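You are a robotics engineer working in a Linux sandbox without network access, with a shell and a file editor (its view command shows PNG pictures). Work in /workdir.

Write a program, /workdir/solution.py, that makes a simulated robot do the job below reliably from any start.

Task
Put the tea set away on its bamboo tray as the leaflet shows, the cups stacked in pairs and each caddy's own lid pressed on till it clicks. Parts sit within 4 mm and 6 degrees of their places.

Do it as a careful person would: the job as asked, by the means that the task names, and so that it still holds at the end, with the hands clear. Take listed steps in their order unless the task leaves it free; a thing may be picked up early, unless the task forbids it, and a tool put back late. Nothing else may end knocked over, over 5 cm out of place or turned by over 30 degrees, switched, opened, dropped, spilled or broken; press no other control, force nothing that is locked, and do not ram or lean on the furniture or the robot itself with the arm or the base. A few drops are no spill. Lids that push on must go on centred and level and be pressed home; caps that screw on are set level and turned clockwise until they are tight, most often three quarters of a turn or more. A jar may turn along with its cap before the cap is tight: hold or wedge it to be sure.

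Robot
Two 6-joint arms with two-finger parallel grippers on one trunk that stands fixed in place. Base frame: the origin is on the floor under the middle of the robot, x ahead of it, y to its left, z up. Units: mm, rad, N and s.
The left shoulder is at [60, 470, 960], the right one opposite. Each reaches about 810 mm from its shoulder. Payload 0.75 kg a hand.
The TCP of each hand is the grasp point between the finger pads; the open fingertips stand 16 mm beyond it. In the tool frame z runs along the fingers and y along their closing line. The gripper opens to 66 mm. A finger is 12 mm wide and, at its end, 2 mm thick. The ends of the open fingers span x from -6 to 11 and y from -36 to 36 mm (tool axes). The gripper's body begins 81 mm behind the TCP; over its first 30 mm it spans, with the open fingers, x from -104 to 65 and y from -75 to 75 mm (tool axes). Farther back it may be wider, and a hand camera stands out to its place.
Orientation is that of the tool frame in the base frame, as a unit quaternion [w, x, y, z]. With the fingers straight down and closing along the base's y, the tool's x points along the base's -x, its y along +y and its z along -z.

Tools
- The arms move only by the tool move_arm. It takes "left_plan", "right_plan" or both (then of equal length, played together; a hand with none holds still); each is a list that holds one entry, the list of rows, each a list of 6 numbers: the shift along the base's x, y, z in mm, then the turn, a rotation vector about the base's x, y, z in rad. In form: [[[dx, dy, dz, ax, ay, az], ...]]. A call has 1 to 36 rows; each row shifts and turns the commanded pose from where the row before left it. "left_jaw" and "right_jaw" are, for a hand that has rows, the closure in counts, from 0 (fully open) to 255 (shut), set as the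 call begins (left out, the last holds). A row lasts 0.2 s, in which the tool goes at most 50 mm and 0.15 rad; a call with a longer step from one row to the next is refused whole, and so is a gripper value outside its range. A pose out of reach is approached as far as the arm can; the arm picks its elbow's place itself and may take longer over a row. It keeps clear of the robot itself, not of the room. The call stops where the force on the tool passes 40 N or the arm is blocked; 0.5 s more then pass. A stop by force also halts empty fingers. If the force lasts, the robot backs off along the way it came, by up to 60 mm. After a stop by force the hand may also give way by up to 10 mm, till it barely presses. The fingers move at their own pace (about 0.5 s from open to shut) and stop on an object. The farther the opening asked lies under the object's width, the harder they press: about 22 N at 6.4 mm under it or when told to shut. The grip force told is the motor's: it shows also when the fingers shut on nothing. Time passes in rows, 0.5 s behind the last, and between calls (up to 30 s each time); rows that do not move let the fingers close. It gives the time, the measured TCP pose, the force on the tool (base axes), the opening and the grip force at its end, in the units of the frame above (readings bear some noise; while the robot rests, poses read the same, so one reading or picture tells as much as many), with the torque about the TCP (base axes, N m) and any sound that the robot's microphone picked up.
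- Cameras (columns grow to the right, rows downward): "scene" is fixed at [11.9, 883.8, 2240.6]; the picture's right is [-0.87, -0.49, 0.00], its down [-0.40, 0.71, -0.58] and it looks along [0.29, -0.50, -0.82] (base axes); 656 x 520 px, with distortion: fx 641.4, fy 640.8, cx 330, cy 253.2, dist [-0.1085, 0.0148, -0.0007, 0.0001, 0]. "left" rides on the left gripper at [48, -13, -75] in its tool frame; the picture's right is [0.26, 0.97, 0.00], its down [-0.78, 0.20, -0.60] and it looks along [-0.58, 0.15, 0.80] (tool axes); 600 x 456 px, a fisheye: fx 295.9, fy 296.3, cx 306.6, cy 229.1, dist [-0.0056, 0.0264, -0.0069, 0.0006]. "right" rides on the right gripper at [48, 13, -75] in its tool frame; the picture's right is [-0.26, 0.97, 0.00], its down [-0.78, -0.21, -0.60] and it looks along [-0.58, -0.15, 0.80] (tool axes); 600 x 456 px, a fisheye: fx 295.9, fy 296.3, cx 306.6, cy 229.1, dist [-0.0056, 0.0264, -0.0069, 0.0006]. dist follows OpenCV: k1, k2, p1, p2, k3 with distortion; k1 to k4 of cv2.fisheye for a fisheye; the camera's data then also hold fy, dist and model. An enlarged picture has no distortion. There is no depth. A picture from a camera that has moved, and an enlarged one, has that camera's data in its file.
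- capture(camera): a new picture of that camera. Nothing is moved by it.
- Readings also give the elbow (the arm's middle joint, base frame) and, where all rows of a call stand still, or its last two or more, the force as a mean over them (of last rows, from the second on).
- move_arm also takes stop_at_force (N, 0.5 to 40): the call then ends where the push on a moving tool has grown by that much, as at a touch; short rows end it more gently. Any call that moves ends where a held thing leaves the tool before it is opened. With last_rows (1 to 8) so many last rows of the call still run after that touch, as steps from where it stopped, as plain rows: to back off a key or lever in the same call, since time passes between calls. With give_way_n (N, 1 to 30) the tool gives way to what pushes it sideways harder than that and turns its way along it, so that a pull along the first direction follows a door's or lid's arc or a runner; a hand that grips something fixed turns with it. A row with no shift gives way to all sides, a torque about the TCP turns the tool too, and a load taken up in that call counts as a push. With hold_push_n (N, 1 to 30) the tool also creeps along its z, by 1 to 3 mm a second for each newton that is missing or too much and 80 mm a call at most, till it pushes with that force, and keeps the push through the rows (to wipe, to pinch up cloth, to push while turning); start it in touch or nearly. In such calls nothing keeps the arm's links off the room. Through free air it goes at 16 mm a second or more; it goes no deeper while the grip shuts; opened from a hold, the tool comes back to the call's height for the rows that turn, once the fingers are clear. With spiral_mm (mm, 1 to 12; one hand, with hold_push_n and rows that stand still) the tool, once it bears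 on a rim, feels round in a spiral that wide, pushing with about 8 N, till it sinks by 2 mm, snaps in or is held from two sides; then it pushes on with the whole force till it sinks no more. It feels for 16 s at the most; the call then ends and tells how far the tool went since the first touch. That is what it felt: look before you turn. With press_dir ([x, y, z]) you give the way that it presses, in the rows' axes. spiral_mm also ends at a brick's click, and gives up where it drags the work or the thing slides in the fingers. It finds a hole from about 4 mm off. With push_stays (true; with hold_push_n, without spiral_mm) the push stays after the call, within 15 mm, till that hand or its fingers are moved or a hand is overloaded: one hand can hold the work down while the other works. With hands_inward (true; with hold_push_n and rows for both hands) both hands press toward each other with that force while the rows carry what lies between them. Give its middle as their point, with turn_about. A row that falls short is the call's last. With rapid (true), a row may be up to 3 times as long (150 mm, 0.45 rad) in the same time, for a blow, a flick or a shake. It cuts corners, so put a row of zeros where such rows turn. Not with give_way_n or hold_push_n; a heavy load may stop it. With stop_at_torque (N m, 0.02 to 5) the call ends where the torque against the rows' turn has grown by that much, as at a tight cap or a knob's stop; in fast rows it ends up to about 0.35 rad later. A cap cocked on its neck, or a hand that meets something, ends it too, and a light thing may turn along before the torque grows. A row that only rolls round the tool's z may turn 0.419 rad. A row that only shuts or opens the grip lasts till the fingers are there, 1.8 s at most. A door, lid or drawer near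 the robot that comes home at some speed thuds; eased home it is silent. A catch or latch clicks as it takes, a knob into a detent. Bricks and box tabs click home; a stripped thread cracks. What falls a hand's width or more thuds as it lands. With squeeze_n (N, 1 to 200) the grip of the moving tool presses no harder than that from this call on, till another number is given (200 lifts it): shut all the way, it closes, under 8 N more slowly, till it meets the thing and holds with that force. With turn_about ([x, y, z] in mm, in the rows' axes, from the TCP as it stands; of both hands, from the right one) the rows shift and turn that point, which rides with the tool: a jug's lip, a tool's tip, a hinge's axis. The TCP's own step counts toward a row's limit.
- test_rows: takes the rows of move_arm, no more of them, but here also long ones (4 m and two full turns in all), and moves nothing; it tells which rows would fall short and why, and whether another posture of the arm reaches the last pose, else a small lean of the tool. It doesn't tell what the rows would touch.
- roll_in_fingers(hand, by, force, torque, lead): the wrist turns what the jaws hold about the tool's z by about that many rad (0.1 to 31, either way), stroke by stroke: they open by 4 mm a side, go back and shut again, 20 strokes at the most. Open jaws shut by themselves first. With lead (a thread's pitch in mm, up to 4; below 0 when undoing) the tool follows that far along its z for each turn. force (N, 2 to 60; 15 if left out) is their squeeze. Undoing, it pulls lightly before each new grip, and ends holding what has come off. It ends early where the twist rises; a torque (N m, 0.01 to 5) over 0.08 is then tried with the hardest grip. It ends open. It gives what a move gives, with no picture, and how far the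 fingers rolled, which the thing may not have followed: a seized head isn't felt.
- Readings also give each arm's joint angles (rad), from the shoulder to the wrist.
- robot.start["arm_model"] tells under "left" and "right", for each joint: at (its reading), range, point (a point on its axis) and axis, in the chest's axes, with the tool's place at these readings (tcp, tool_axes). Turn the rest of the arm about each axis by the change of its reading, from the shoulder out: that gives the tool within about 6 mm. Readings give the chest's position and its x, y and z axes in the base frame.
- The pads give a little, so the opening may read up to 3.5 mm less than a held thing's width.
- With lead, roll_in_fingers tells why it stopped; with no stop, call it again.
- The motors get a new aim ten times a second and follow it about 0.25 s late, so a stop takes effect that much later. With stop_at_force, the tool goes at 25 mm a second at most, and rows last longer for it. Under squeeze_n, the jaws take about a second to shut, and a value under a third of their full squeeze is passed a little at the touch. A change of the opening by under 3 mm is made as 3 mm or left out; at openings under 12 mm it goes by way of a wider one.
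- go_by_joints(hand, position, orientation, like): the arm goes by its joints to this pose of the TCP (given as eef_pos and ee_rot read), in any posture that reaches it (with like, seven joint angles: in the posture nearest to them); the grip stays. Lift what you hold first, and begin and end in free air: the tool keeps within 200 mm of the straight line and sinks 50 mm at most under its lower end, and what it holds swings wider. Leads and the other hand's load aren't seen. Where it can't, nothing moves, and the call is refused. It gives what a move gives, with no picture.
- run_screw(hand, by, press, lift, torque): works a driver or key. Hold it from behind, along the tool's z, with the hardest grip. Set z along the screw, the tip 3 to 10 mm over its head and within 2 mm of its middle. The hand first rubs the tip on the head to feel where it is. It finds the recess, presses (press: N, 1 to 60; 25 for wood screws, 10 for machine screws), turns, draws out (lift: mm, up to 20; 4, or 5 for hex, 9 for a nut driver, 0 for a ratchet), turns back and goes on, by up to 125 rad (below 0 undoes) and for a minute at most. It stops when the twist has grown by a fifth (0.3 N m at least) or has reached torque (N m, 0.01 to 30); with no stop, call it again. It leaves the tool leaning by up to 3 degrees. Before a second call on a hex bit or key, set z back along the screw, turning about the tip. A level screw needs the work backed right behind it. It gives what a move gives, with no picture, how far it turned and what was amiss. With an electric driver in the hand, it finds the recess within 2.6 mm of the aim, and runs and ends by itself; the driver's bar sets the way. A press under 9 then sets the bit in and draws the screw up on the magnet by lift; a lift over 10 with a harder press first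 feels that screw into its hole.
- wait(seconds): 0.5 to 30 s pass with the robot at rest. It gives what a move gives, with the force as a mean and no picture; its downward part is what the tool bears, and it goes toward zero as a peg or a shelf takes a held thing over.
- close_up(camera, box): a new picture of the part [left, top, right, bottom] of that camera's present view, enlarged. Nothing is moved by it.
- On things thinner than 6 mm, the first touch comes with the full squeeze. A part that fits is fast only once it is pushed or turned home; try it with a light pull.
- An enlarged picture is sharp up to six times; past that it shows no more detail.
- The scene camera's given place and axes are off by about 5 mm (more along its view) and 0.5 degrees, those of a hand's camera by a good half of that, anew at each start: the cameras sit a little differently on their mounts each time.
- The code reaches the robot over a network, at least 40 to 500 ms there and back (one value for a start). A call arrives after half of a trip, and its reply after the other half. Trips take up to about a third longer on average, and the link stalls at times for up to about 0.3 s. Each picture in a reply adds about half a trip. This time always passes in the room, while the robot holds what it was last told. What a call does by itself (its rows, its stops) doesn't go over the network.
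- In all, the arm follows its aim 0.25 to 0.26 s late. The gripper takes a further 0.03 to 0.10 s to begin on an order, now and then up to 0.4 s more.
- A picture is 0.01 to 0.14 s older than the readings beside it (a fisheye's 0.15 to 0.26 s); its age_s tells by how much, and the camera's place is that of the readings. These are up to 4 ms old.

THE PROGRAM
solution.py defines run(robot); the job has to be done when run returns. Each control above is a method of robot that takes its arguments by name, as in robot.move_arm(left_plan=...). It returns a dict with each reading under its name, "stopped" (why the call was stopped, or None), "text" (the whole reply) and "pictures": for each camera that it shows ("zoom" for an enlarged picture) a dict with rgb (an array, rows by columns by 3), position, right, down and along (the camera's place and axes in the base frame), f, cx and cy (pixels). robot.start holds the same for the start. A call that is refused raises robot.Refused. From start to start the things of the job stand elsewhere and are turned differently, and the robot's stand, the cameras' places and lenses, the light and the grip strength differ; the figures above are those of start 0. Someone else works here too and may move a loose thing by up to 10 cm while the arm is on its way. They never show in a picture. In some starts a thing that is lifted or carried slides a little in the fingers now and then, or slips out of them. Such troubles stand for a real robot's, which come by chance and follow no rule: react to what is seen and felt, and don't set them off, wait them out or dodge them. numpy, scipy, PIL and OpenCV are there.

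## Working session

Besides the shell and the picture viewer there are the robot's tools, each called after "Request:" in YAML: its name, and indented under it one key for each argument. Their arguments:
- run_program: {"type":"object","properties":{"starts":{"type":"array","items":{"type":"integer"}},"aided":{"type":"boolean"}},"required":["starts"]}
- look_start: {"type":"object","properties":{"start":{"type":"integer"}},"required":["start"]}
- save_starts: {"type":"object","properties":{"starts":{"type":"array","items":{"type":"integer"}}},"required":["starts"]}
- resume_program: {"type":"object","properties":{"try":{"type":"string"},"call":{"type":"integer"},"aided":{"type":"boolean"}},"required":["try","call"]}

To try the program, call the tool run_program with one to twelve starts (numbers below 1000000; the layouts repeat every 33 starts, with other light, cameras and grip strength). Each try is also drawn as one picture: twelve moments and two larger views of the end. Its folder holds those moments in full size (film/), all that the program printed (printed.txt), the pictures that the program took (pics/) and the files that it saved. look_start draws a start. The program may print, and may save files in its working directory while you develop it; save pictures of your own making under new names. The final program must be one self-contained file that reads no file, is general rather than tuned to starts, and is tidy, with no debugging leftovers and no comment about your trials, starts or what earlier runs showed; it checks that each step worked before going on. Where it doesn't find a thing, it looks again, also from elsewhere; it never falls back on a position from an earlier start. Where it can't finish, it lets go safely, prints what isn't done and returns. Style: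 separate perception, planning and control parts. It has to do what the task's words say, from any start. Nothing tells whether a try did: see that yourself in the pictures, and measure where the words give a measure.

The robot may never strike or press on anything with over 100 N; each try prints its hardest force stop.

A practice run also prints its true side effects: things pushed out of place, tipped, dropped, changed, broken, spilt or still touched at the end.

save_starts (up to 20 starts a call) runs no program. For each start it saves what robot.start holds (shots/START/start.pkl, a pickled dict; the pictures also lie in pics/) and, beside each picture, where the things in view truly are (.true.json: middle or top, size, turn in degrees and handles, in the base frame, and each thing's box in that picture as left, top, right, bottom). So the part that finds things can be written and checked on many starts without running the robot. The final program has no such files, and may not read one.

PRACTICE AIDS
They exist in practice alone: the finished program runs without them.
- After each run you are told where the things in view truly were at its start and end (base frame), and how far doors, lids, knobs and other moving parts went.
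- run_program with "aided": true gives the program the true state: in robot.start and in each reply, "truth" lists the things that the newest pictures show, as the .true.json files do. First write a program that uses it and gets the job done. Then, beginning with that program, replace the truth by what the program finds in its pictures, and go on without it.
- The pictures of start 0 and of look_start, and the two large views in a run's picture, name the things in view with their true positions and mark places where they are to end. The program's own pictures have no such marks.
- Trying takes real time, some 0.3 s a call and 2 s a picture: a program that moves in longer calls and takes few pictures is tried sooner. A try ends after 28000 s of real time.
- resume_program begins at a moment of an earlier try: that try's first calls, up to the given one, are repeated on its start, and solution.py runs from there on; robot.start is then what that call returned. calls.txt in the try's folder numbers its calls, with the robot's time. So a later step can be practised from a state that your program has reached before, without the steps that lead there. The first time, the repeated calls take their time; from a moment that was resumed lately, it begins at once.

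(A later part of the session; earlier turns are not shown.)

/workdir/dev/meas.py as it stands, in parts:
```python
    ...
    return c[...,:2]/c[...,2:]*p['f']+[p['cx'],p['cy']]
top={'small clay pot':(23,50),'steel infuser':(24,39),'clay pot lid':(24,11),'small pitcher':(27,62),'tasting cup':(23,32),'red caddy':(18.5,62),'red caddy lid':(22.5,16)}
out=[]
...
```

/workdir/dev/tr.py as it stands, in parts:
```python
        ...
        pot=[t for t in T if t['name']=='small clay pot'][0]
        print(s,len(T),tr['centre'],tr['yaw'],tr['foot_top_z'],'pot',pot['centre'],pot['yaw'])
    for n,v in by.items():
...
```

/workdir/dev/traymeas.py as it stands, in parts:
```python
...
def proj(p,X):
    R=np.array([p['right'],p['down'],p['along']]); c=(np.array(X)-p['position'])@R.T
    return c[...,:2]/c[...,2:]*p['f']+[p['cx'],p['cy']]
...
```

View /workdir/view/a.png

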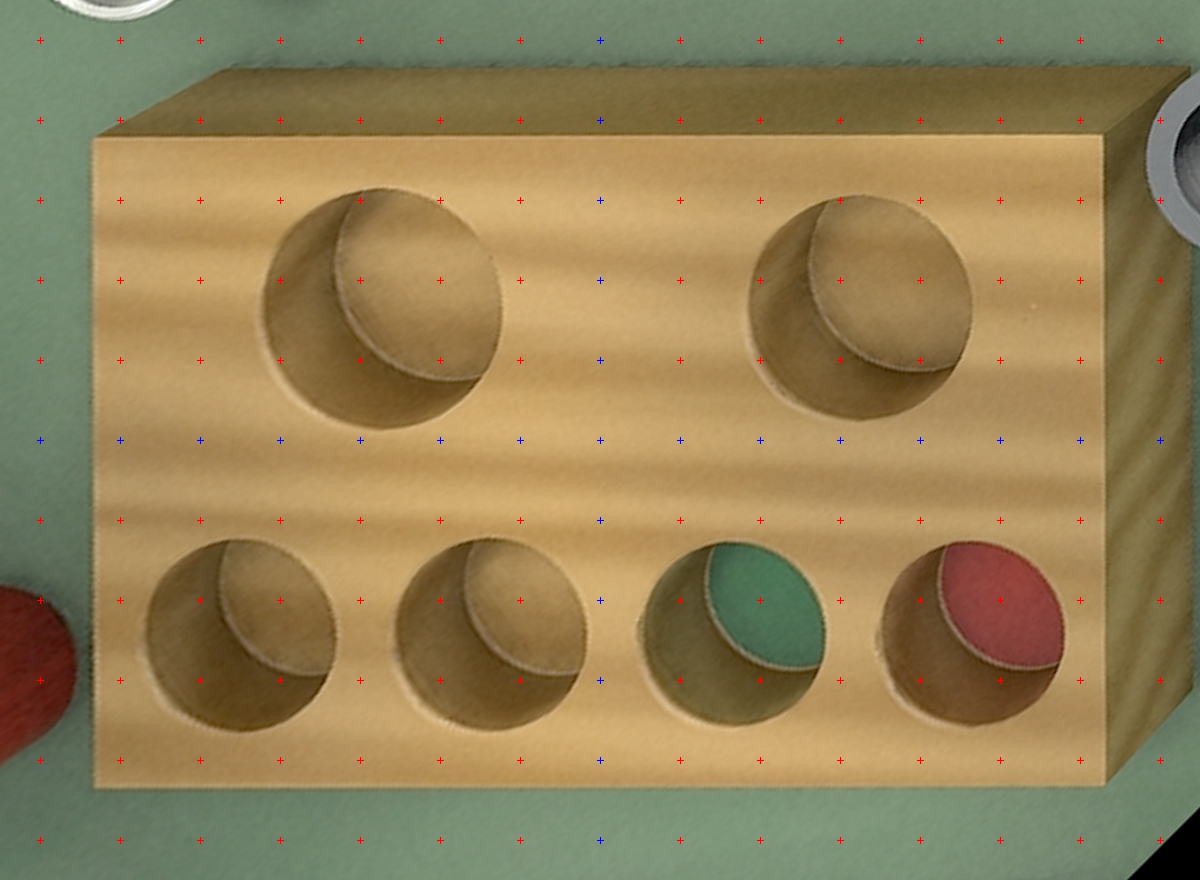

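```bash
cd /workdir; mkdir -p src; cat > src/00_head.py <<'E'
"""Puts the tea set away on its bamboo tray in the order of the leaflet.

Units are mm, rad, N and s. A pose is a 4 x 4 matrix. The file has four parts:
shapes, perception, planning and control.
"""
import itertools
from dataclasses import dataclass, field

import cv2
import numpy as np
from scipy.spatial import ConvexHull
from scipy.spatial.transform import Rotation

TABLE_Z = 740.0
DEG = np.pi / 180
UP = np.array([0.0, 0.0, 1.0])


# ---------------------------------------------------------------- geometry

def unit(v):
    v = np.asarray(v, float)
    return v / np.maximum(np.linalg.norm(v, axis=-1, keepdims=True), 1e-12)


def wrap(angle):
    return (angle + np.pi) % (2 * np.pi) - np.pi


def rotation(vector):
    return Rotation.from_rotvec(vector).as_matrix()


def rotation_vector(matrix):
    return Rotation.from_matrix(matrix).as_rotvec()


def make_pose(position=(0, 0, 0), axes=None):
    pose = np.eye(4)
    pose[:3, 3] = position
    if axes is not None:
        pose[:3, :3] = axes
    return pose


def upright(x, y, z, yaw=0.0):
    return make_pose((x, y, z), rotation(UP * yaw))


def inverse(pose):
    return make_pose(-pose[:3, :3].T @ pose[:3, 3], pose[:3, :3].T)


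def apply(pose, points):
    return np.asarray(points, float) @ pose[:3, :3].T + pose[:3, 3]


def nudged(pose, step):
    """The pose shifted by step[:3] and turned about its own origin by step[3:]."""
    return make_pose(pose[:3, 3] + step[:3], rotation(step[3:]) @ pose[:3, :3])


def lifted(pose, height):
    return make_pose(pose[:3, 3] + UP * height, pose[:3, :3])


def difference(pose, other):
    """The step that nudges other onto pose."""
    return np.r_[pose[:3, 3] - other[:3, 3], rotation_vector(pose[:3, :3] @ other[:3, :3].T)]


def turn_between(a, b):
    """The smallest rotation that takes direction a to direction b."""
    axis = np.cross(a, b)
    return rotation(unit(axis) * np.arctan2(np.linalg.norm(axis), np.dot(a, b)))


def yaw_of(pose):
    return np.arctan2(pose[1, 0] - pose[0, 1], pose[0, 0] + pose[1, 1])


def tilt_of(pose):
    return np.arccos(np.clip(pose[2, 2], -1, 1))


def spread(shift, turn):
    """A covariance of pose steps from the standard deviations of shift and turn."""
    return np.diag(np.r_[np.broadcast_to(shift, 3), np.broadcast_to(turn, 3)] ** 2)


E
cat > src/10_shapes.py <<'E'
# ------------------------------------------------------------------ shapes
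# A solid can trace rays and list the curves that may show as edges. Colours
# are as seen beside cloth of the colour CLOTH; SHINY has no colour of its own.

CLOTH = (80, 115, 85)
SHINY = (np.nan,) * 3


def sampled_lines(starts, ends, step):
    points, tangents = [np.zeros((0, 3))], [np.zeros((0, 3))]
    for a, b in zip(starts, ends):
        count = max(1, round(np.linalg.norm(b - a) / step))
        points.append(a + (b - a) * ((np.arange(count) + 0.5) / count)[:, None])
        tangents.append(np.tile(unit(b - a), (count, 1)))
    return np.vstack(points), np.vstack(tangents)


class Turned:
    """A solid of revolution from rows of radius, height and the colour of the face that follows."""

    def __init__(self, rows):
        self.profile = np.array([row[:2] for row in rows], float)
        self.colours = np.array([row[2] for row in rows[:-1]], float)

    def trace(self, eye, rays):
        (r0, z0), (dr, dz) = self.profile[:-1].T, np.diff(self.profile, axis=0).T
        k0, k1 = dz * r0 + (eye[2] - z0) * dr, rays[:, 2:] * dr
        a = dz ** 2 * (rays[:, :1] ** 2 + rays[:, 1:2] ** 2) - k1 ** 2
        b = dz ** 2 * (rays[:, :2] @ eye[:2])[:, None] - k0 * k1
        c = dz ** 2 * (eye[:2] @ eye[:2]) - k0 ** 2
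        with np.errstate(invalid="ignore", divide="ignore"):
            root = np.where(dz == 0, 0.0, np.sqrt(b * b - a * c))
            depth = np.stack([(-b - root) / a, (-b + root) / a])
            r = np.hypot(eye[0] + depth * rays[:, :1], eye[1] + depth * rays[:, 1:2])
            z = eye[2] + depth * rays[:, 2:]
            along = ((r - r0) * dr + (z - z0) * dz) / (dr ** 2 + dz ** 2)
            off = np.abs((r - r0) * dz - (z - z0) * dr)
            depth = np.where((depth > 0) & (along >= 0) & (along <= 1) & (off < 0.05), depth, np.inf).min(0)
        face = depth.argmin(1)
        return depth.min(1), face, self.colours[face]

    def curves(self, eye, step):
        points, tangents = [], []
        for r, z in self.profile[self.profile[:, 0] > 0]:
            angle = np.linspace(0, 2 * np.pi, max(6, round(2 * np.pi * r / step)), endpoint=False)
            points.append(np.c_[r * np.cos(angle), r * np.sin(angle), np.full_like(angle, z)])
            tangents.append(np.c_[-np.sin(angle), np.cos(angle), np.zeros_like(angle)])
        starts, ends = [], []
        for (r0, z0), (r1, z1) in zip(self.profile[:-1], self.profile[1:]):
            if z1 > z0:
                cosine = (r0 - (r1 - r0) * (z0 - eye[2]) / (z1 - z0)) / max(np.hypot(*eye[:2]), 1e-6)
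                for side in (1, -1) if abs(cosine) < 1 else ():
                    angle = np.arctan2(eye[1], eye[0]) + side * np.arccos(cosine)
                    starts.append(np.array([r0 * np.cos(angle), r0 * np.sin(angle), z0]))
                    ends.append(np.array([r1 * np.cos(angle), r1 * np.sin(angle), z1]))
        line_points, line_tangents = sampled_lines(starts, ends, step)
        return np.vstack(points + [line_points]), np.vstack(tangents + [line_tangents])


class Block:
    """The convex hull of some corners; faces that look up have the first colour."""

    def __init__(self, corners, top, side):
        corners = np.array(corners, float)
        hull = ConvexHull(corners)
        self.planes, face = np.unique(hull.equations.round(4), axis=0, return_inverse=True)
        self.colours = np.where(self.planes[:, 2:3] > 0.9, top, side).astype(float)
        creases = {tuple(sorted(np.delete(hull.simplices[i], k))) for i in range(len(face)) for k in range(3)
                   if face[i] != face[hull.neighbors[i, k]]}
        self.creases = corners[np.array(sorted(creases))]

    def trace(self, eye, rays):
        slope = rays @ self.planes[:, :3].T
        depth = -(self.planes[:, :3] @ eye + self.planes[:, 3]) / np.where(slope == 0, 1e-12, slope)
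        entry = np.where(slope < 0, depth, -np.inf)
        first, face = entry.max(1), entry.argmax(1)
        hit = (first > 0) & (first < np.where(slope >= 0, depth, np.inf).min(1))
        return np.where(hit, first, np.inf), face, self.colours[face]

    def curves(self, eye, step):
        return sampled_lines(self.creases[:, 0], self.creases[:, 1], step)


class Board(Block):
    """A block with round recesses in its top, each given as (x, y, Turned)."""

    def __init__(self, corners, top, side, recesses):
        super().__init__(corners, top, side)
        self.recesses = [(np.array([x, y, 0.0]), solid) for x, y, solid in recesses]

    def trace(self, eye, rays):
        depth, face, colour = super().trace(eye, rays)
        on_top = np.isfinite(depth) & (self.planes[face, 2] > 0.9)
        spot = eye + rays * np.where(on_top, depth, 0)[:, None]
        for centre, solid in self.recesses:
            inside = on_top & (np.hypot(*(spot - centre)[:, :2].T) < solid.profile[-1, 0] - 0.01)
            if inside.any():
                depth[inside], inner, colour[inside] = solid.trace(eye - centre, rays[inside])
                face[inside] = inner + len(self.planes)
        return depth, face, colour

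    def curves(self, eye, step):
        found = [super().curves(eye, step)]
        for centre, solid in self.recesses:
            points, tangents = solid.curves(eye - centre, step)
            found.append((points + centre, tangents))
        return np.vstack([f[0] for f in found]), np.vstack([f[1] for f in found])


def box_corners(xs, ys, zs):
    return list(itertools.product(xs, ys, zs))


def tube(path, radius, colour):
    """Cylinders along a path of (x, z) points, each with its pose."""
    path = np.array([(x, 0, z) for x, z in path], float)
    solids = []
    for a, b in zip(path[:-1], path[1:]):
        length = np.linalg.norm(b - a)
        rows = [(0, -0.5, colour), (radius, -0.5, colour), (radius, length + 0.5, colour), (0, length + 0.5, colour)]
        solids.append((Turned(rows), make_pose(a, turn_between(UP, unit(b - a)))))
    return solids


@dataclass(eq=False)
class Shape:
    """Solids with their poses; the origin is the middle of the underside."""
    solids: list
    radius: float
    height: float
    reach: float = 0.0      # how far it extends from its axis with whatever stands out
    lip: float = 0.0        # how far the rim is drawn out along x
    directed: bool = False  # whether its turn about the axis shows

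    def __post_init__(self):
        self.reach = self.reach or self.radius

    def drawn_out(self, points):
        angle = np.arctan2(points[:, 1], points[:, 0])
        rise = np.clip((points[:, 2] - self.height + 12) / 12, 0, 1)
        bulge = self.lip * rise ** 2 * np.exp(-(angle / LIP_WIDTH) ** 2)
        return points + bulge[:, None] * np.c_[np.cos(angle), np.sin(angle), np.zeros_like(angle)]


def turned_shape(rows, extra=(), **more):
    solid = Turned(rows)
    return Shape([(solid, np.eye(4)), *extra], *solid.profile.max(0), **more)


CLAY, CLAY_TOP, CLAY_INSIDE = (92, 58, 44), (125, 80, 68), (36, 14, 10)
CHINA, CHINA_TOP, CHINA_INSIDE = (150, 160, 152), (205, 205, 195), (125, 125, 120)
BAMBOO, BAMBOO_SIDE, BAMBOO_FLOOR = (175, 130, 70), (95, 78, 32), (135, 100, 52)
LACQUER = {"green": ((22, 72, 38), (32, 105, 62)), "red": ((115, 26, 16), (170, 34, 30))}
LIP_WIDTH = 0.27

POT = turned_shape(
    [(0, 0, CLAY), (27, 0, CLAY), (29, 2.5, CLAY), (29, 37, CLAY), (27.5, 41, CLAY), (24.2, 46, CLAY),
     (24.2, 50, CLAY_TOP), (21.2, 50, CLAY_INSIDE), (21.2, 4, CLAY_INSIDE), (0, 4, None)],
    tube([(-29, 36), (-42, 36), (-48, 32), (-49.5, 27), (-48, 22), (-42, 18), (-29, 18)], 3, CLAY)
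    + tube([(29, 27), (41, 35), (46, 49)], 3.8, CLAY), reach=53, directed=True)
PITCHER = turned_shape(
    [(0, 0, CHINA), (24.5, 0, CHINA), (27, 3, CHINA), (27, 48, CHINA), (26, 55, CHINA), (27, 62, CHINA_TOP),
     (24.6, 62, CHINA_INSIDE), (24, 4, CHINA_INSIDE), (0, 4, None)], reach=33, lip=5, directed=True)
INFUSER = turned_shape(
    [(0, 0, SHINY), (18.5, 0, SHINY), (20.2, 2, SHINY), (20.2, 31, SHINY), (24, 31, SHINY), (24, 39, SHINY),
     (17.4, 39, SHINY), (17.4, 2, SHINY), (0, 2, None)])
POT_LID = turned_shape(
    [(0, 0, CLAY), (16.2, 0, CLAY), (16.2, 7, CLAY), (24, 7, CLAY), (24, 9.5, CLAY_TOP), (5, 13, CLAY),
     (5, 16, CLAY), (8, 17, CLAY), (8, 24, CLAY_TOP), (6, 26, CLAY_TOP), (0, 26, None)])
CUP = turned_shape(
    [(0, 0, CHINA_INSIDE), (17.5, 0, CHINA_INSIDE), (18.8, 2, CHINA_INSIDE), (18.8, 8, CHINA_INSIDE), (23, 9, CHINA),
     (23, 24.8, (28, 55, 105)), (23, 27.8, CHINA), (23, 32, CHINA_TOP), (20, 32, CHINA_INSIDE),
     (20, 10, CHINA_INSIDE), (0, 4, None)])
CADDY = {name: turned_shape(
    [(0, 0, side), (21, 0, side), (22, 1, side), (22, 50, top), (18.5, 50, SHINY), (18.5, 61.5, SHINY),
     (17.5, 62, SHINY), (17.5, 2, SHINY), (0, 2, None)]) for name, (side, top) in LACQUER.items()}
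CADDY_LID = {name: turned_shape(
    [(0, 13, side), (19.5, 13, side), (19.5, 0, side), (22.3, 0, side), (22.3, 15, top), (21.3, 16, top),
     (0, 16, None)]) for name, (side, top) in LACQUER.items()}

TRAY_TOP, RECESS_FLOOR = 26.0, 11.0
RECESSES = {"pot": (-55, 38, 30.2), "pitcher": (65, 38, 28.2), "outer cups": (-90.3, -44, 24.2),
            "inner cups": (-27.6, -44, 24.2), "green": (33, -44, 23.2), "red": (93.2, -44, 23.2)}
FELT = {"green": (40, 100, 66), "red": (130, 40, 42)}


def recess(name):
    x, y, r = RECESSES[name]
    return x, y, Turned([(0, RECESS_FLOOR, FELT.get(name, BAMBOO_FLOOR)), (r, RECESS_FLOOR, BAMBOO_SIDE),
                         (r, TRAY_TOP - 1, BAMBOO), (r + 1, TRAY_TOP, None)])


TRAY_HALF = np.array([127.0, 82.0])
TRAY = Shape([(Board(box_corners((-127, 127), (-82, 82), (0, TRAY_TOP)), BAMBOO, BAMBOO_SIDE,
                     [recess(name) for name in RECESSES]), np.eye(4))], 152, TRAY_TOP, directed=True)

# Cross-sections of a finger: z in the tool frame, its span in x, and its span in y beyond half the opening.
FINGER_SECTIONS = [(16, -2.5, 8.5, 0, 1.5), (0, -8, 12.5, 1.3, 7.5), (-16, -13, 17, 3, 15),
                   (-36, -20, 23, 4.5, 24), (-44, -23, 29, 5, 26), (-58, -26, 30, 6, 27), (-77, -18, 22, 8, 27)]
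DARK = (35, 35, 35)
FINGER = {side: Shape([(Block([(x, side * y, z) for z, x0, x1, y0, y1 in FINGER_SECTIONS
                               for x in (x0, x1) for y in (y0, y1)], DARK, DARK), np.eye(4))], 100, 0)
          for side in (1, -1)}


@dataclass(eq=False)
class Body:
    shape: Shape
    pose: np.ndarray
    name: str = ""

    @property
    def position(self):
        return self.pose[:3, 3]

    def at(self, pose):
        return Body(self.shape, pose, self.name)


E
cat > src/20_vision.py <<'E'
# -------------------------------------------------------------- perception

def sample(image, pixels):
    """Bilinear samples at an array of pixel positions."""
    flat = pixels.reshape(-1, 2).astype(np.float32)
    padded = np.vstack([flat, np.zeros((-len(flat) % 1024, 2), np.float32)]).reshape(-1, 1024, 2)
    values = cv2.remap(image, padded, None, cv2.INTER_LINEAR, borderMode=cv2.BORDER_REPLICATE)
    return values.reshape(-1, 3)[:len(flat)].reshape(*pixels.shape[:-1], 3)


class Picture:
    """A picture with its lens and the pose of its camera."""

    def __init__(self, data):
        self.rgb = data["rgb"].astype(np.float32)
        self.size = np.array(self.rgb.shape[1::-1])
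        axes = Rotation.from_matrix(np.c_[data["right"], data["down"], data["along"]]).as_matrix()
        self.pose = make_pose(data["position"], axes)
        self.focal = np.array([data["f"], data.get("fy", data["f"])])
        self.centre = np.array([data["cx"], data["cy"]])
        self.model, self.distortion = data.get("model"), data.get("dist")
        self._blurred = {}

    def blurred(self, sigma):
        if sigma not in self._blurred:
            self._blurred[sigma] = cv2.GaussianBlur(self.rgb, (0, 0), sigma)
        return self._blurred[sigma]

    def _radius(self, angle):
        """Distance from the picture's centre, in focal lengths, of a ray at this angle to the axis."""
        if self.model == "fisheye":
            return angle * np.polyval([*self.distortion[::-1], 1], angle ** 2)
        radius = np.tan(np.minimum(angle, 1.0))
        if self.model == "radial":
            radius = radius * np.polyval([self.distortion[1], self.distortion[0], 1], radius ** 2)
        return radius

    def project(self, points):
        local = apply(inverse(self.pose), points)
        off_axis = np.maximum(np.hypot(local[..., 0], local[..., 1]), 1e-9)
        scale = self._radius(np.minimum(np.arctan2(off_axis, local[..., 2]), 1.6)) / off_axis
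        return local[..., :2] * scale[..., None] * self.focal + self.centre

    def rays(self, pixels):
        plane = (pixels - self.centre) / self.focal
        angles = np.linspace(0, 1.4 if self.model == "fisheye" else 1.0, 700)
        angle = np.interp(np.linalg.norm(plane, axis=-1), self._radius(angles), angles)[..., None]
        return np.concatenate([unit(plane) * np.sin(angle), np.cos(angle)], -1) @ self.pose[:3, :3].T

    def on_level(self, pixels, z):
        rays, eye = self.rays(pixels), self.pose[:3, 3]
        return eye + rays * ((z - eye[2]) / np.minimum(rays[..., 2:], -1e-3))

    def shows(self, pixels, margin=4):
        inside = ((pixels > margin) & (pixels < self.size - 1 - margin)).all(-1)
        if self.model == "fisheye":
            inside &= np.linalg.norm(pixels - self.centre, axis=-1) < 1.04 * self.focal[0]
        return inside

    def gradient(self, points):
        """How the pixels of points change with their position: points by 2 by 3."""
        return np.stack([(self.project(points + d) - self.project(points - d)) / 0.1 for d in np.eye(3) * 0.05], -1)

    def pixels_per_mm(self, point):
        return self.focal[0] / np.linalg.norm(point - self.pose[:3, 3])


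def trace(bodies, eye, rays):
    """Depth, body index, face and colour that the rays meet; the cloth has the index -1."""
    depth = np.where(rays[:, 2] < 0, (TABLE_Z - 3 - eye[2]) / np.minimum(rays[:, 2], -1e-6), 1e9)
    owner, face = np.full(len(rays), -1), np.zeros(len(rays), int)
    colour = np.tile(np.array(CLOTH, float), (len(rays), 1))
    for index, body in enumerate(bodies):
        half = body.shape.height / 2
        middle = apply(body.pose, UP * half) - eye
        near = np.flatnonzero(middle @ middle - (rays @ middle) ** 2 < (body.shape.reach + 1) ** 2 + half ** 2)
        for number, (solid, pose) in enumerate(body.shape.solids if len(near) else ()):
            pose = body.pose @ pose
            d, f, c = solid.trace(apply(inverse(pose), eye), rays[near] @ pose[:3, :3])
            closer = d < depth[near]
            hit = near[closer]
            depth[hit], owner[hit], face[hit], colour[hit] = d[closer], index, f[closer] + 100 * number, c[closer]
    return depth, owner, face, colour


@dataclass
class Edges:
    """Points on the edges that a body should show, in its own frame, with the colour step across each."""
    points: np.ndarray
    tangents: np.ndarray
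    contrast: np.ndarray

    def __len__(self):
        return len(self.points)

    def __getitem__(self, which):
        return Edges(self.points[which], self.tangents[which], self.contrast[which])

    def in_picture(self, picture, pose):
        """Their positions in the base frame, pixels and normals in the picture."""
        points = apply(pose, self.points)
        pixels = picture.project(points)
        along = unit(picture.project(points + 0.05 * self.tangents @ pose[:3, :3].T) - pixels)
        return points, pixels, along[:, ::-1] * [1, -1]

    def response(self, steps):
        """Colour steps (points by any by 3) measured against the expected ones, in grey levels."""
        signed = np.einsum("n...c,nc->n...", steps, unit(np.nan_to_num(self.contrast)))
        shiny = np.isnan(self.contrast[:, 0])
        signed[shiny] = np.linalg.norm(steps[shiny], axis=-1) - 5
        return signed

    def strength(self):
        """The response at which an edge counts as clearly there."""
        return np.clip(0.25 * np.nan_to_num(np.linalg.norm(self.contrast, axis=1), nan=90), 9, 25)


def visible_edges(picture, body, others, spacing=4.0):
    eye = picture.pose[:3, 3]
    step = max(0.8, spacing / picture.pixels_per_mm(body.position))
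    found = []
    for solid, pose in body.shape.solids:
        points, tangents = solid.curves(apply(inverse(body.pose @ pose), eye), step)
        found.append((apply(pose, points), tangents @ pose[:3, :3].T))
    edges = Edges(*map(np.vstack, zip(*found)), np.zeros((sum(len(f[0]) for f in found), 3)))
    edges = edges[picture.shows(picture.project(apply(body.pose, edges.points)))]
    if not len(edges):
        return edges
    points, pixels, normals = edges.in_picture(picture, body.pose)
    offsets = np.array([-2.5, -0.15, 0.15, 2.5])[:, None, None]
    traced = trace([body, *others], eye, picture.rays(pixels + offsets * normals).reshape(-1, 3))
    depth, owner, face, colour = (t.reshape(4, len(edges), *t.shape[1:]) for t in traced)
    on_body = ((owner[1:3] == 0) & (np.abs(depth[1:3] - np.linalg.norm(points - eye, axis=1)) < 4)).any(0)
    edges.contrast = colour[2] - colour[1]
    differs = (owner[1] != owner[2]) | (face[1] != face[2])
    faint = np.linalg.norm(edges.contrast, axis=1) < 20
    fingers = np.array([b.name == "finger" for b in [body, *others]] + [False])
    crowded = (body.name != "finger") & (fingers[owner] & (depth < np.linalg.norm(points - eye, axis=1))).any(0)
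    edges.contrast[fingers[owner[1:3]].any(0) & (body.name != "finger")] = np.nan
    if body.shape.lip:
        moved = body.shape.drawn_out(edges.points)
        edges.tangents = unit(body.shape.drawn_out(edges.points + 0.05 * edges.tangents) - moved)
        edges.points = moved
    return edges[on_body & differs & ~faint & ~crowded]


def edge_scores(picture, edges, pixels, normals, sigma):
    """Per trial and edge point, how well an edge shows there: -1 to 1. Pixels are points by trials by 2."""
    image, across = picture.blurred(sigma), 1.2 * max(sigma, 1.0) * normals[:, None]
    response = edges.response(sample(image, pixels + across) - sample(image, pixels - across))
    return np.tanh(response / (edges.strength()[:, None] * max(1.0, sigma ** 0.5))) * picture.shows(pixels)


def pose_gradient(picture, points, origin):
    """How the pixels of points change with a step of the pose that carries them: points by 2 by 6."""
    shift = picture.gradient(points)
    return np.concatenate([shift, np.cross((points - origin)[:, None], shift)], -1)


def search(picture, bodies, others, origin, covariance, trials=1500):
    """The step of the bodies together, about origin, that best lays their edges on the picture's."""
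    random = np.random.default_rng(1)
    parts = []
    for body in bodies:
        edges = visible_edges(picture, body, [b for b in [*bodies, *others] if b is not body], 6.0)
        parts.append((edges.contrast, *edges.in_picture(picture, body.pose)))
    contrast, points, pixels, normals = (np.concatenate(column) for column in zip(*parts))
    if len(points) < 12:
        return np.zeros(6)
    some = random.permutation(len(points))[:220]
    edges, pixels, normals = Edges(points, points, contrast)[some], pixels[some], normals[some]
    root = np.linalg.cholesky(covariance + 1e-14 * np.eye(6))
    motion = pose_gradient(picture, points[some], origin) @ root
    gains, modes = np.linalg.eigh(np.einsum("nia,nib->ab", motion, motion) / len(motion))
    gains = np.sqrt(np.maximum(gains, 1e-12))
    best, width = np.zeros((1, 6)), np.ones(6)
    for sigma in (5.0, 3.0, 1.8, 1.0):
        if sigma > 1.0 and sigma > 0.4 * gains.max():
            continue
        steps = best[random.integers(len(best), size=trials)] + (random.normal(size=(trials, 6)) * width) @ modes.T
        steps[:len(best)] = best
        moved = pixels[:, None] + (motion @ steps.T).transpose(0, 2, 1)
        score = edge_scores(picture, edges, moved, normals, sigma).mean(0) - 0.004 * (steps ** 2).sum(1)
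        best, width = steps[np.argsort(-score)[:12]], np.minimum(0.7 * sigma / gains, 0.6)
    return root @ best[0]


def nearest_edges(picture, edges, pixels, normals, window):
    """For each point the offset along its normal to the likeliest edge, and how clear that is (0 to 1)."""
    offsets = np.arange(-window - 1.5, window + 1.51, 0.5)
    colours = sample(picture.blurred(0.7), pixels[:, None] + offsets[:, None] * normals[:, None])
    response, offsets = edges.response(colours[:, 4:] - colours[:, :-4]), offsets[2:-2]
    left, middle, right = response[:, :-2], response[:, 1:-1], response[:, 2:]
    clear = np.where((middle >= left) & (middle > right), np.maximum(middle, 0) / edges.strength()[:, None], 0)
    pick = (np.sqrt(clear) * np.exp(-0.7 * (offsets[1:-1] / window) ** 2)).argmax(1)
    row = np.arange(len(pick))
    left, middle, right, clear = left[row, pick], middle[row, pick], right[row, pick], clear[row, pick]
    fine = 0.25 * (left - right) / np.minimum(left - 2 * middle + right, -1e-6)
    return offsets[1:-1][pick] + np.clip(fine, -0.25, 0.25), np.clip(2 * clear - 0.7, 0, 1)


@dataclass
class Fit:
    """A pose that is being fitted, with what was believed of it beforehand and what the picture adds."""
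    pose: np.ndarray
    covariance: np.ndarray
    prior: np.ndarray = None
    support: float = 0.0    # the share of the expected edge points that were found
    count: int = 0

    def __post_init__(self):
        if self.prior is None:
            self.prior = self.pose


def refine(picture, camera, items, others=(), windows=(5, 3, 2, 2)):
    """Fits the camera (a Fit) and the bodies of items, pairs of Body and Fit, to the edges in the picture."""
    fits = [camera] + [fit for _, fit in items]
    weights = [np.linalg.inv(fit.covariance + 1e-12 * np.eye(6)) for fit in fits]
    size = 6 * len(fits)
    for round_, window in enumerate(windows):
        picture.pose = camera.pose
        bodies = [body.at(fit.pose) for body, fit in items]
        if round_ in (0, len(windows) - 2):
            outlines = [visible_edges(picture, b, [o for o in [*bodies, *others] if o is not b]) for b in bodies]
        rows, misses, clears, owners = [np.zeros((0, size))], [np.zeros(0)], [np.zeros(0)], [np.zeros(0)]
        for k, (body, edges) in enumerate(zip(bodies, outlines), 1):
            if len(edges):
                points, pixels, normals = edges.in_picture(picture, body.pose)
                miss, clear = nearest_edges(picture, edges, pixels, normals, window)
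                push = np.einsum("ni,nij->nj", normals, picture.gradient(points))
                row = np.zeros((len(edges), size))
                row[:, :6] = -np.c_[push, np.cross(points - camera.pose[:3, 3], push)]
                row[:, 6 * k:6 * k + 6] = np.c_[push, np.cross(points - body.position, push)]
                rows, misses, clears = rows + [row], misses + [miss], clears + [clear]
                owners.append(np.full(len(edges), k))
        row, miss, clear, owner = map(np.concatenate, (rows, misses, clears, owners))
        belief, pull = np.zeros((size, size)), np.zeros(size)
        for k, (fit, weight) in enumerate(zip(fits, weights)):
            belief[6 * k:6 * k + 6, 6 * k:6 * k + 6] = weight
            pull[6 * k:6 * k + 6] = weight @ difference(fit.prior, fit.pose)
        step = np.zeros(size)
        for scale in (0.6 * window, 0.4 * window, 0.3 * window, 0.3 * window):
            trust = clear / (1 + ((miss - row @ step) / scale) ** 2) ** 2 / EDGE_NOISE ** 2
            information = belief + (row.T * trust) @ row
            step = np.linalg.solve(information, pull + row.T @ (trust * miss))
        for k, fit in enumerate(fits):
            fit.pose = nudged(fit.pose, step[6 * k:6 * k + 6])
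    picture.pose = camera.pose
    found, covariance = (np.abs(miss - row @ step) < 1.1) * clear, np.linalg.inv(information)
    for k, fit in enumerate(fits):
        mine = owner == k if k else owner > 0
        fit.count, fit.support = mine.sum(), found[mine].sum() / max(mine.sum(), 1)
        fit.covariance = covariance[6 * k:6 * k + 6, 6 * k:6 * k + 6]


EDGE_NOISE = 1.2
FIXED = spread(1e-3, 1e-5)


def fit_body(picture, body, others, covariance):
    """Where a body is in a picture whose camera is taken as known."""
    start = nudged(body.pose, search(picture, [body], others, body.position, covariance))
    fit = Fit(start, covariance, body.pose)
    refine(picture, Fit(picture.pose, FIXED), [(body, fit)], others)
    return fit


def fit_camera(picture, covariance, items, others=()):
    """Where the camera is, from bodies whose places are about known."""
    told = picture.pose
    step = search(picture, [body for body, _ in items], others, told[:3, 3], covariance)
    camera = Fit(nudged(told, -step), covariance, told)
    refine(picture, camera, items, others)
    return camera


E
cat > dev/lib.py <<'E'
import glob,pickle,json,sys,time
for _f in sorted(glob.glob('/workdir/src/*.py')):
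    exec(compile(open(_f).read(),_f,'exec'),globals())
np.set_printoptions(precision=2,suppress=True,linewidth=170)
SH={'bamboo tea tray':TRAY,'small clay pot':POT,'steel infuser':INFUSER,'clay pot lid':POT_LID,'small pitcher':PITCHER,'tasting cup':CUP,'green caddy':CADDY['green'],'red caddy':CADDY['red'],'green caddy lid':CADDY_LID['green'],'red caddy lid':CADDY_LID['red']}
def truth(s):
    out={}
    for c in ['scene','left','right']:
        for t in json.load(open(f'/workdir/shots/{s%33}/pics/000_{c}.true.json'))['things']:
            out[(t['name'],tuple(t['centre']))]=t
    return list(out.values())
def tbodies(T):
    out=[]
    for t in T:
        if t['name'] in SH:
            p=upright(*t['centre'][:2],t['foot_top_z'][0],t['yaw']*DEG)
            out.append(Body(SH[t['name']],p,t['name']))
    return out
def overlay(pic,bodies,others=(),scale=2,crop=None,gamma=0.75,spacing=4.0):
    im=np.clip((pic.rgb[:,:,::-1]/255.)**gamma*280,0,255).astype('uint8')
    im=cv2.resize(im,None,fx=scale,fy=scale,interpolation=cv2.INTER_CUBIC)
    allp=[]
    for b in bodies:
        e=visible_edges(pic,b,[o for o in [*bodies,*others] if o is not b],spacing)
        if not len(e): continue
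        _,px,n=e.in_picture(pic,b.pose)
        m,c=nearest_edges(pic,e,px,n,2)
        allp.append(px)
        for p,mm,cc in zip(px,m,c):
            q=np.round((p+0.5)*scale-0.5).astype(int)
            im[max(q[1]-0,0):q[1]+2,max(q[0]-0,0):q[0]+2]=(0,255,255) if abs(mm)<1.1 and cc>0.5 else (255,0,255)
    if crop and allp:
        a=np.vstack(allp); c=(a.min(0)+a.max(0))/2*scale; w=max((a.max(0)-a.min(0)).max()*scale*1.2,50)
        M=np.array([[crop/w,0,crop/2-c[0]*crop/w],[0,crop/w,crop/2-c[1]*crop/w]])
        im=cv2.warpAffine(im,M,(crop,crop),flags=cv2.INTER_LINEAR)
    return im
def sheet(ims,n,path='/workdir/view/a.png'):
    ims=list(ims)
    while len(ims)%n: ims.append(ims[0]*0)
    cv2.imwrite(path,np.vstack([np.hstack(ims[i:i+n]) for i in range(0,len(ims),n)]))
def loadpic(f):
    d=json.load(open(f[:-4]+'.json')); d['rgb']=cv2.imread(f)[:,:,::-1].copy(); return d
def put(im,t,y=14): cv2.putText(im,t,(3,y),0,0.45,(0,0,0),3);cv2.putText(im,t,(3,y),0,0.45,(255,255,255),1); return im
E
cat > dev/t1.py <<'E'
exec(open('/workdir/dev/lib.py').read())
out=[]
for run in ['006_start4']:
  L=pickle.load(open(f'runs/{run}/log.pkl','rb'))
  for tag,p,e in L:
    if tag not in SH or tag=='green caddy lid' or 'tray' in tag: continue
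    pic=Picture(p); b=tbodies([e])[0]
    if tag=='small pitcher': b.pose=b.pose@upright(0,0,0,np.pi)
    t=time.time()
    f=fit_body(pic,b,[],spread((8,8,3),(.005,.005,.03)))
    print(tag,difference(f.pose,b.pose),f.support,f.count,time.time()-t)
    out.append(overlay(pic,[b.at(f.pose)],crop=450,spacing=5))
sheet(out,4)
E
python3 dev/t1.py
```

```text
small clay pot [ 9.52 -8.41 -7.38  0.    0.   -0.03] 0.6231755022118315 553 0.38305020332336426
steel infuser [ 5.89 -4.63 -3.08  0.    0.    0.  ] 0.5454748836019978 519 0.2467646598815918
clay pot lid [ 8.07 -6.98 -6.7   0.    0.   -0.  ] 0.6214702872382605 328 0.17426514625549316
small pitcher [ 5.36 -5.02 -2.36  0.    0.    0.03] 0.5012950674169029 612 0.1900951862335205
tasting cup [ 6.53 -5.11 -2.25  0.    0.    0.  ] 0.9155189976719816 614 0.20673561096191406
green caddy [ 7.33 -6.34 -3.27 -0.    0.   -0.  ] 0.6333172210121081 516 0.20239806175231934
red caddy [ 7.88 -6.59 -4.02 -0.    0.   -0.  ] 0.7027464771195167 409 0.1702101230621338
red caddy lid [ 7.57 -3.28 -1.76  0.01  0.   -0.  ] 0.656023167801253 145 0.11709356307983398
```

View /workdir/view/a.png

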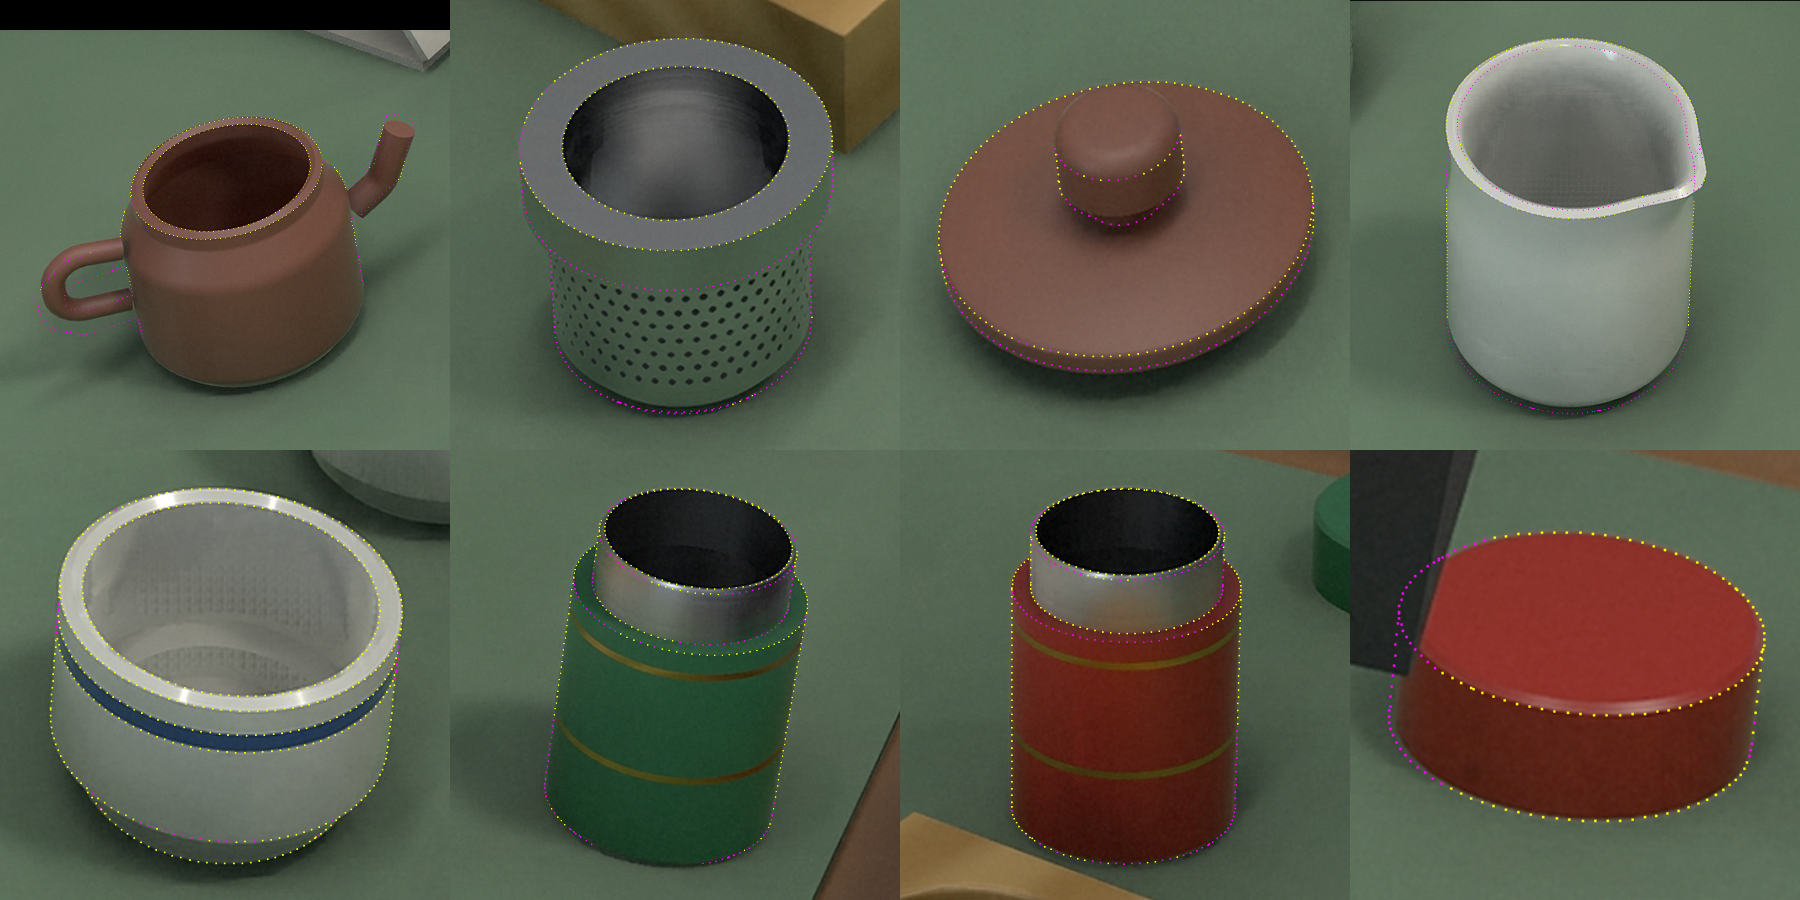

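```bash
cd /workdir; cat >> src/20_vision.py <<'E'
def finger_bodies(tool, opening):
    return [Body(FINGER[side], tool @ make_pose((0, side * opening / 2, 0)), "finger") for side in (1, -1)]


E
cat >> dev/lib.py <<'E'
def tool_pose(r,h):
    q=r[h+'_ee_rot']; return make_pose(r[h+'_eef_pos'],Rotation.from_quat([*q[1:],q[0]]).as_matrix())
def TB(T):
    B=tbodies(T)
    for b in B:
        if b.shape is PITCHER: b.pose=b.pose@upright(0,0,0,np.pi)
        if b.shape is POT: b.pose=b.pose@make_pose((-1.0,0,0))
    return B
E
cat > dev/t2.py <<'E'
exec(open('/workdir/dev/lib.py').read())
out=[]
for s in range(12):
  d=pickle.load(open(f'shots/{s}/start.pkl','rb'))
  B=TB(truth(s))
  for h in ('left','right'):
    pic=Picture(d['pictures'][h]); told=pic.pose; tool=tool_pose(d,h)
    t=time.time()
    items=[(b,Fit(b.pose,spread((.4,.4,.1),(1e-3,1e-3,.006)))) for b in B]
    F=finger_bodies(tool,66)
    cam=fit_camera(pic,spread(5,3*DEG),items,F)
    e=difference(cam.pose,told)
    tt=cam.pose@inverse(told)@tool
    print(s,h,'cam',e[:3],e[3:]/DEG,'tcp',tt[:3,3]-tool[:3,3],'%.2f %d %.1fs'%(cam.support,cam.count,time.time()-t))
    if s<2: out.append(overlay(pic,[b.at(f.pose) for b,f in items]+finger_bodies(tt,66),scale=1.6))
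sheet(out,2)
E
python3 dev/t2.py
```

```text
0 left cam [2.4  9.48 9.54] [ 0.84  3.96 -0.5 ] tcp [-2.75 10.2   6.67] 0.76 750 0.6s
0 right cam [-3.21 -1.3  11.51] [ 3.38  3.21 -3.74] tcp [-8.38  0.28  8.2 ] 0.89 714 0.5s
1 left cam [-4.56 -0.55 13.78] [-3.71  3.15  3.42] tcp [-9.46 -2.79 10.52] 0.84 837 0.6s
1 right cam [-6.71  9.62 -2.39] [-0.4  -4.41 -3.14] tcp [-1.87  6.36  1.57] 0.82 785 0.4s
2 left cam [ 4.56 -2.18 -1.79] [ 2.9  -1.2   1.64] tcp [ 5.67  2.96 -0.  ] 0.75 730 0.3s
2 right cam [-7.29 -2.06 -3.58] [ 1.96 -0.31  0.79] tcp [-6.73  1.17 -3.71] 0.79 975 0.5s
3 left cam [-5.95  0.57  1.77] [-1.85 -0.27 -0.5 ] tcp [-5.49 -2.27  1.58] 0.77 857 0.5s
3 right cam [-5.16  8.67 -2.38] [ 0.68 -2.28 -1.92] tcp [-2.66  7.94 -0.62] 0.75 765 0.5s
4 left cam [-0.8  -0.43  1.67] [ 1.57 -0.13  1.27] tcp [-0.95  2.64  2.18] 0.82 920 0.5s
4 right cam [-2.58  2.76  1.85] [-0.45 -0.62  0.31] tcp [-1.68  2.43  2.47] 0.82 854 0.5s
5 left cam [-2.77  1.27  3.29] [-0.96 -0.41  3.19] tcp [-3.03  2.6   3.38] 0.79 764 0.5s
5 right cam [ 0.92 -2.74  2.45] [ 2.09  1.56 -0.46] tcp [-1.25 -0.35  0.72] 0.83 746 0.5s
6 left cam [-3.94 -9.9  -3.38] [ 1.2  -4.    2.08] tcp [ 0.62 -6.57  0.4 ] 0.84 908 0.5s
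6 right cam [-0.64  1.59  4.67] [-0.04  1.4   0.42] tcp [-2.4   1.88  3.53] 0.81 594 0.5s
7 left cam [-1.87  1.34 -1.53] [-0.61 -0.97 -2.34] tcp [-0.15 -1.41 -0.83] 0.76 981 0.6s
7 right cam [-9.67  8.8   2.71] [ 0.02 -1.93 -2.66] tcp [-7.88  6.62  4.3 ] 0.85 741 0.5s
8 left cam [-3.67 -5.92  1.13] [ 0.59 -1.18  0.77] tcp [-2.35 -4.51  2.28] 0.86 910 0.5s
8 right cam [-4.25  4.3  -8.59] [ 1.72 -2.68 -1.16] tcp [-1.04  5.53 -6.67] 0.78 995 0.6s
9 left cam [-4.41 -5.25  6.46] [-0.84 -1.    1.61] tcp [-3.49 -4.97  7.11] 0.87 748 0.5s
9 right cam [-2.21 -3.68 -0.79] [ 0.16 -0.15  1.33] tcp [-1.71 -2.34 -0.69] 0.88 761 0.4s
10 left cam [8.85 6.47 1.57] [0.88 2.52 2.99] tcp [ 4.72 10.05 -0.24] 0.72 799 0.5s
10 right cam [-4.51 -2.38 -4.6 ] [ 0.59 -2.32  0.54] tcp [-1.38 -1.15 -2.75] 0.83 703 0.4s
11 left cam [-1.09 -6.37 -2.62] [-1.92 -1.69  0.58] tcp [ 0.98 -8.36 -1.54] 0.84 903 0.6s
11 right cam [-4.15 -2.68  0.89] [2.26 0.18 0.24] tcp [-4.33  0.49  0.28] 0.79 787 0.4s
```

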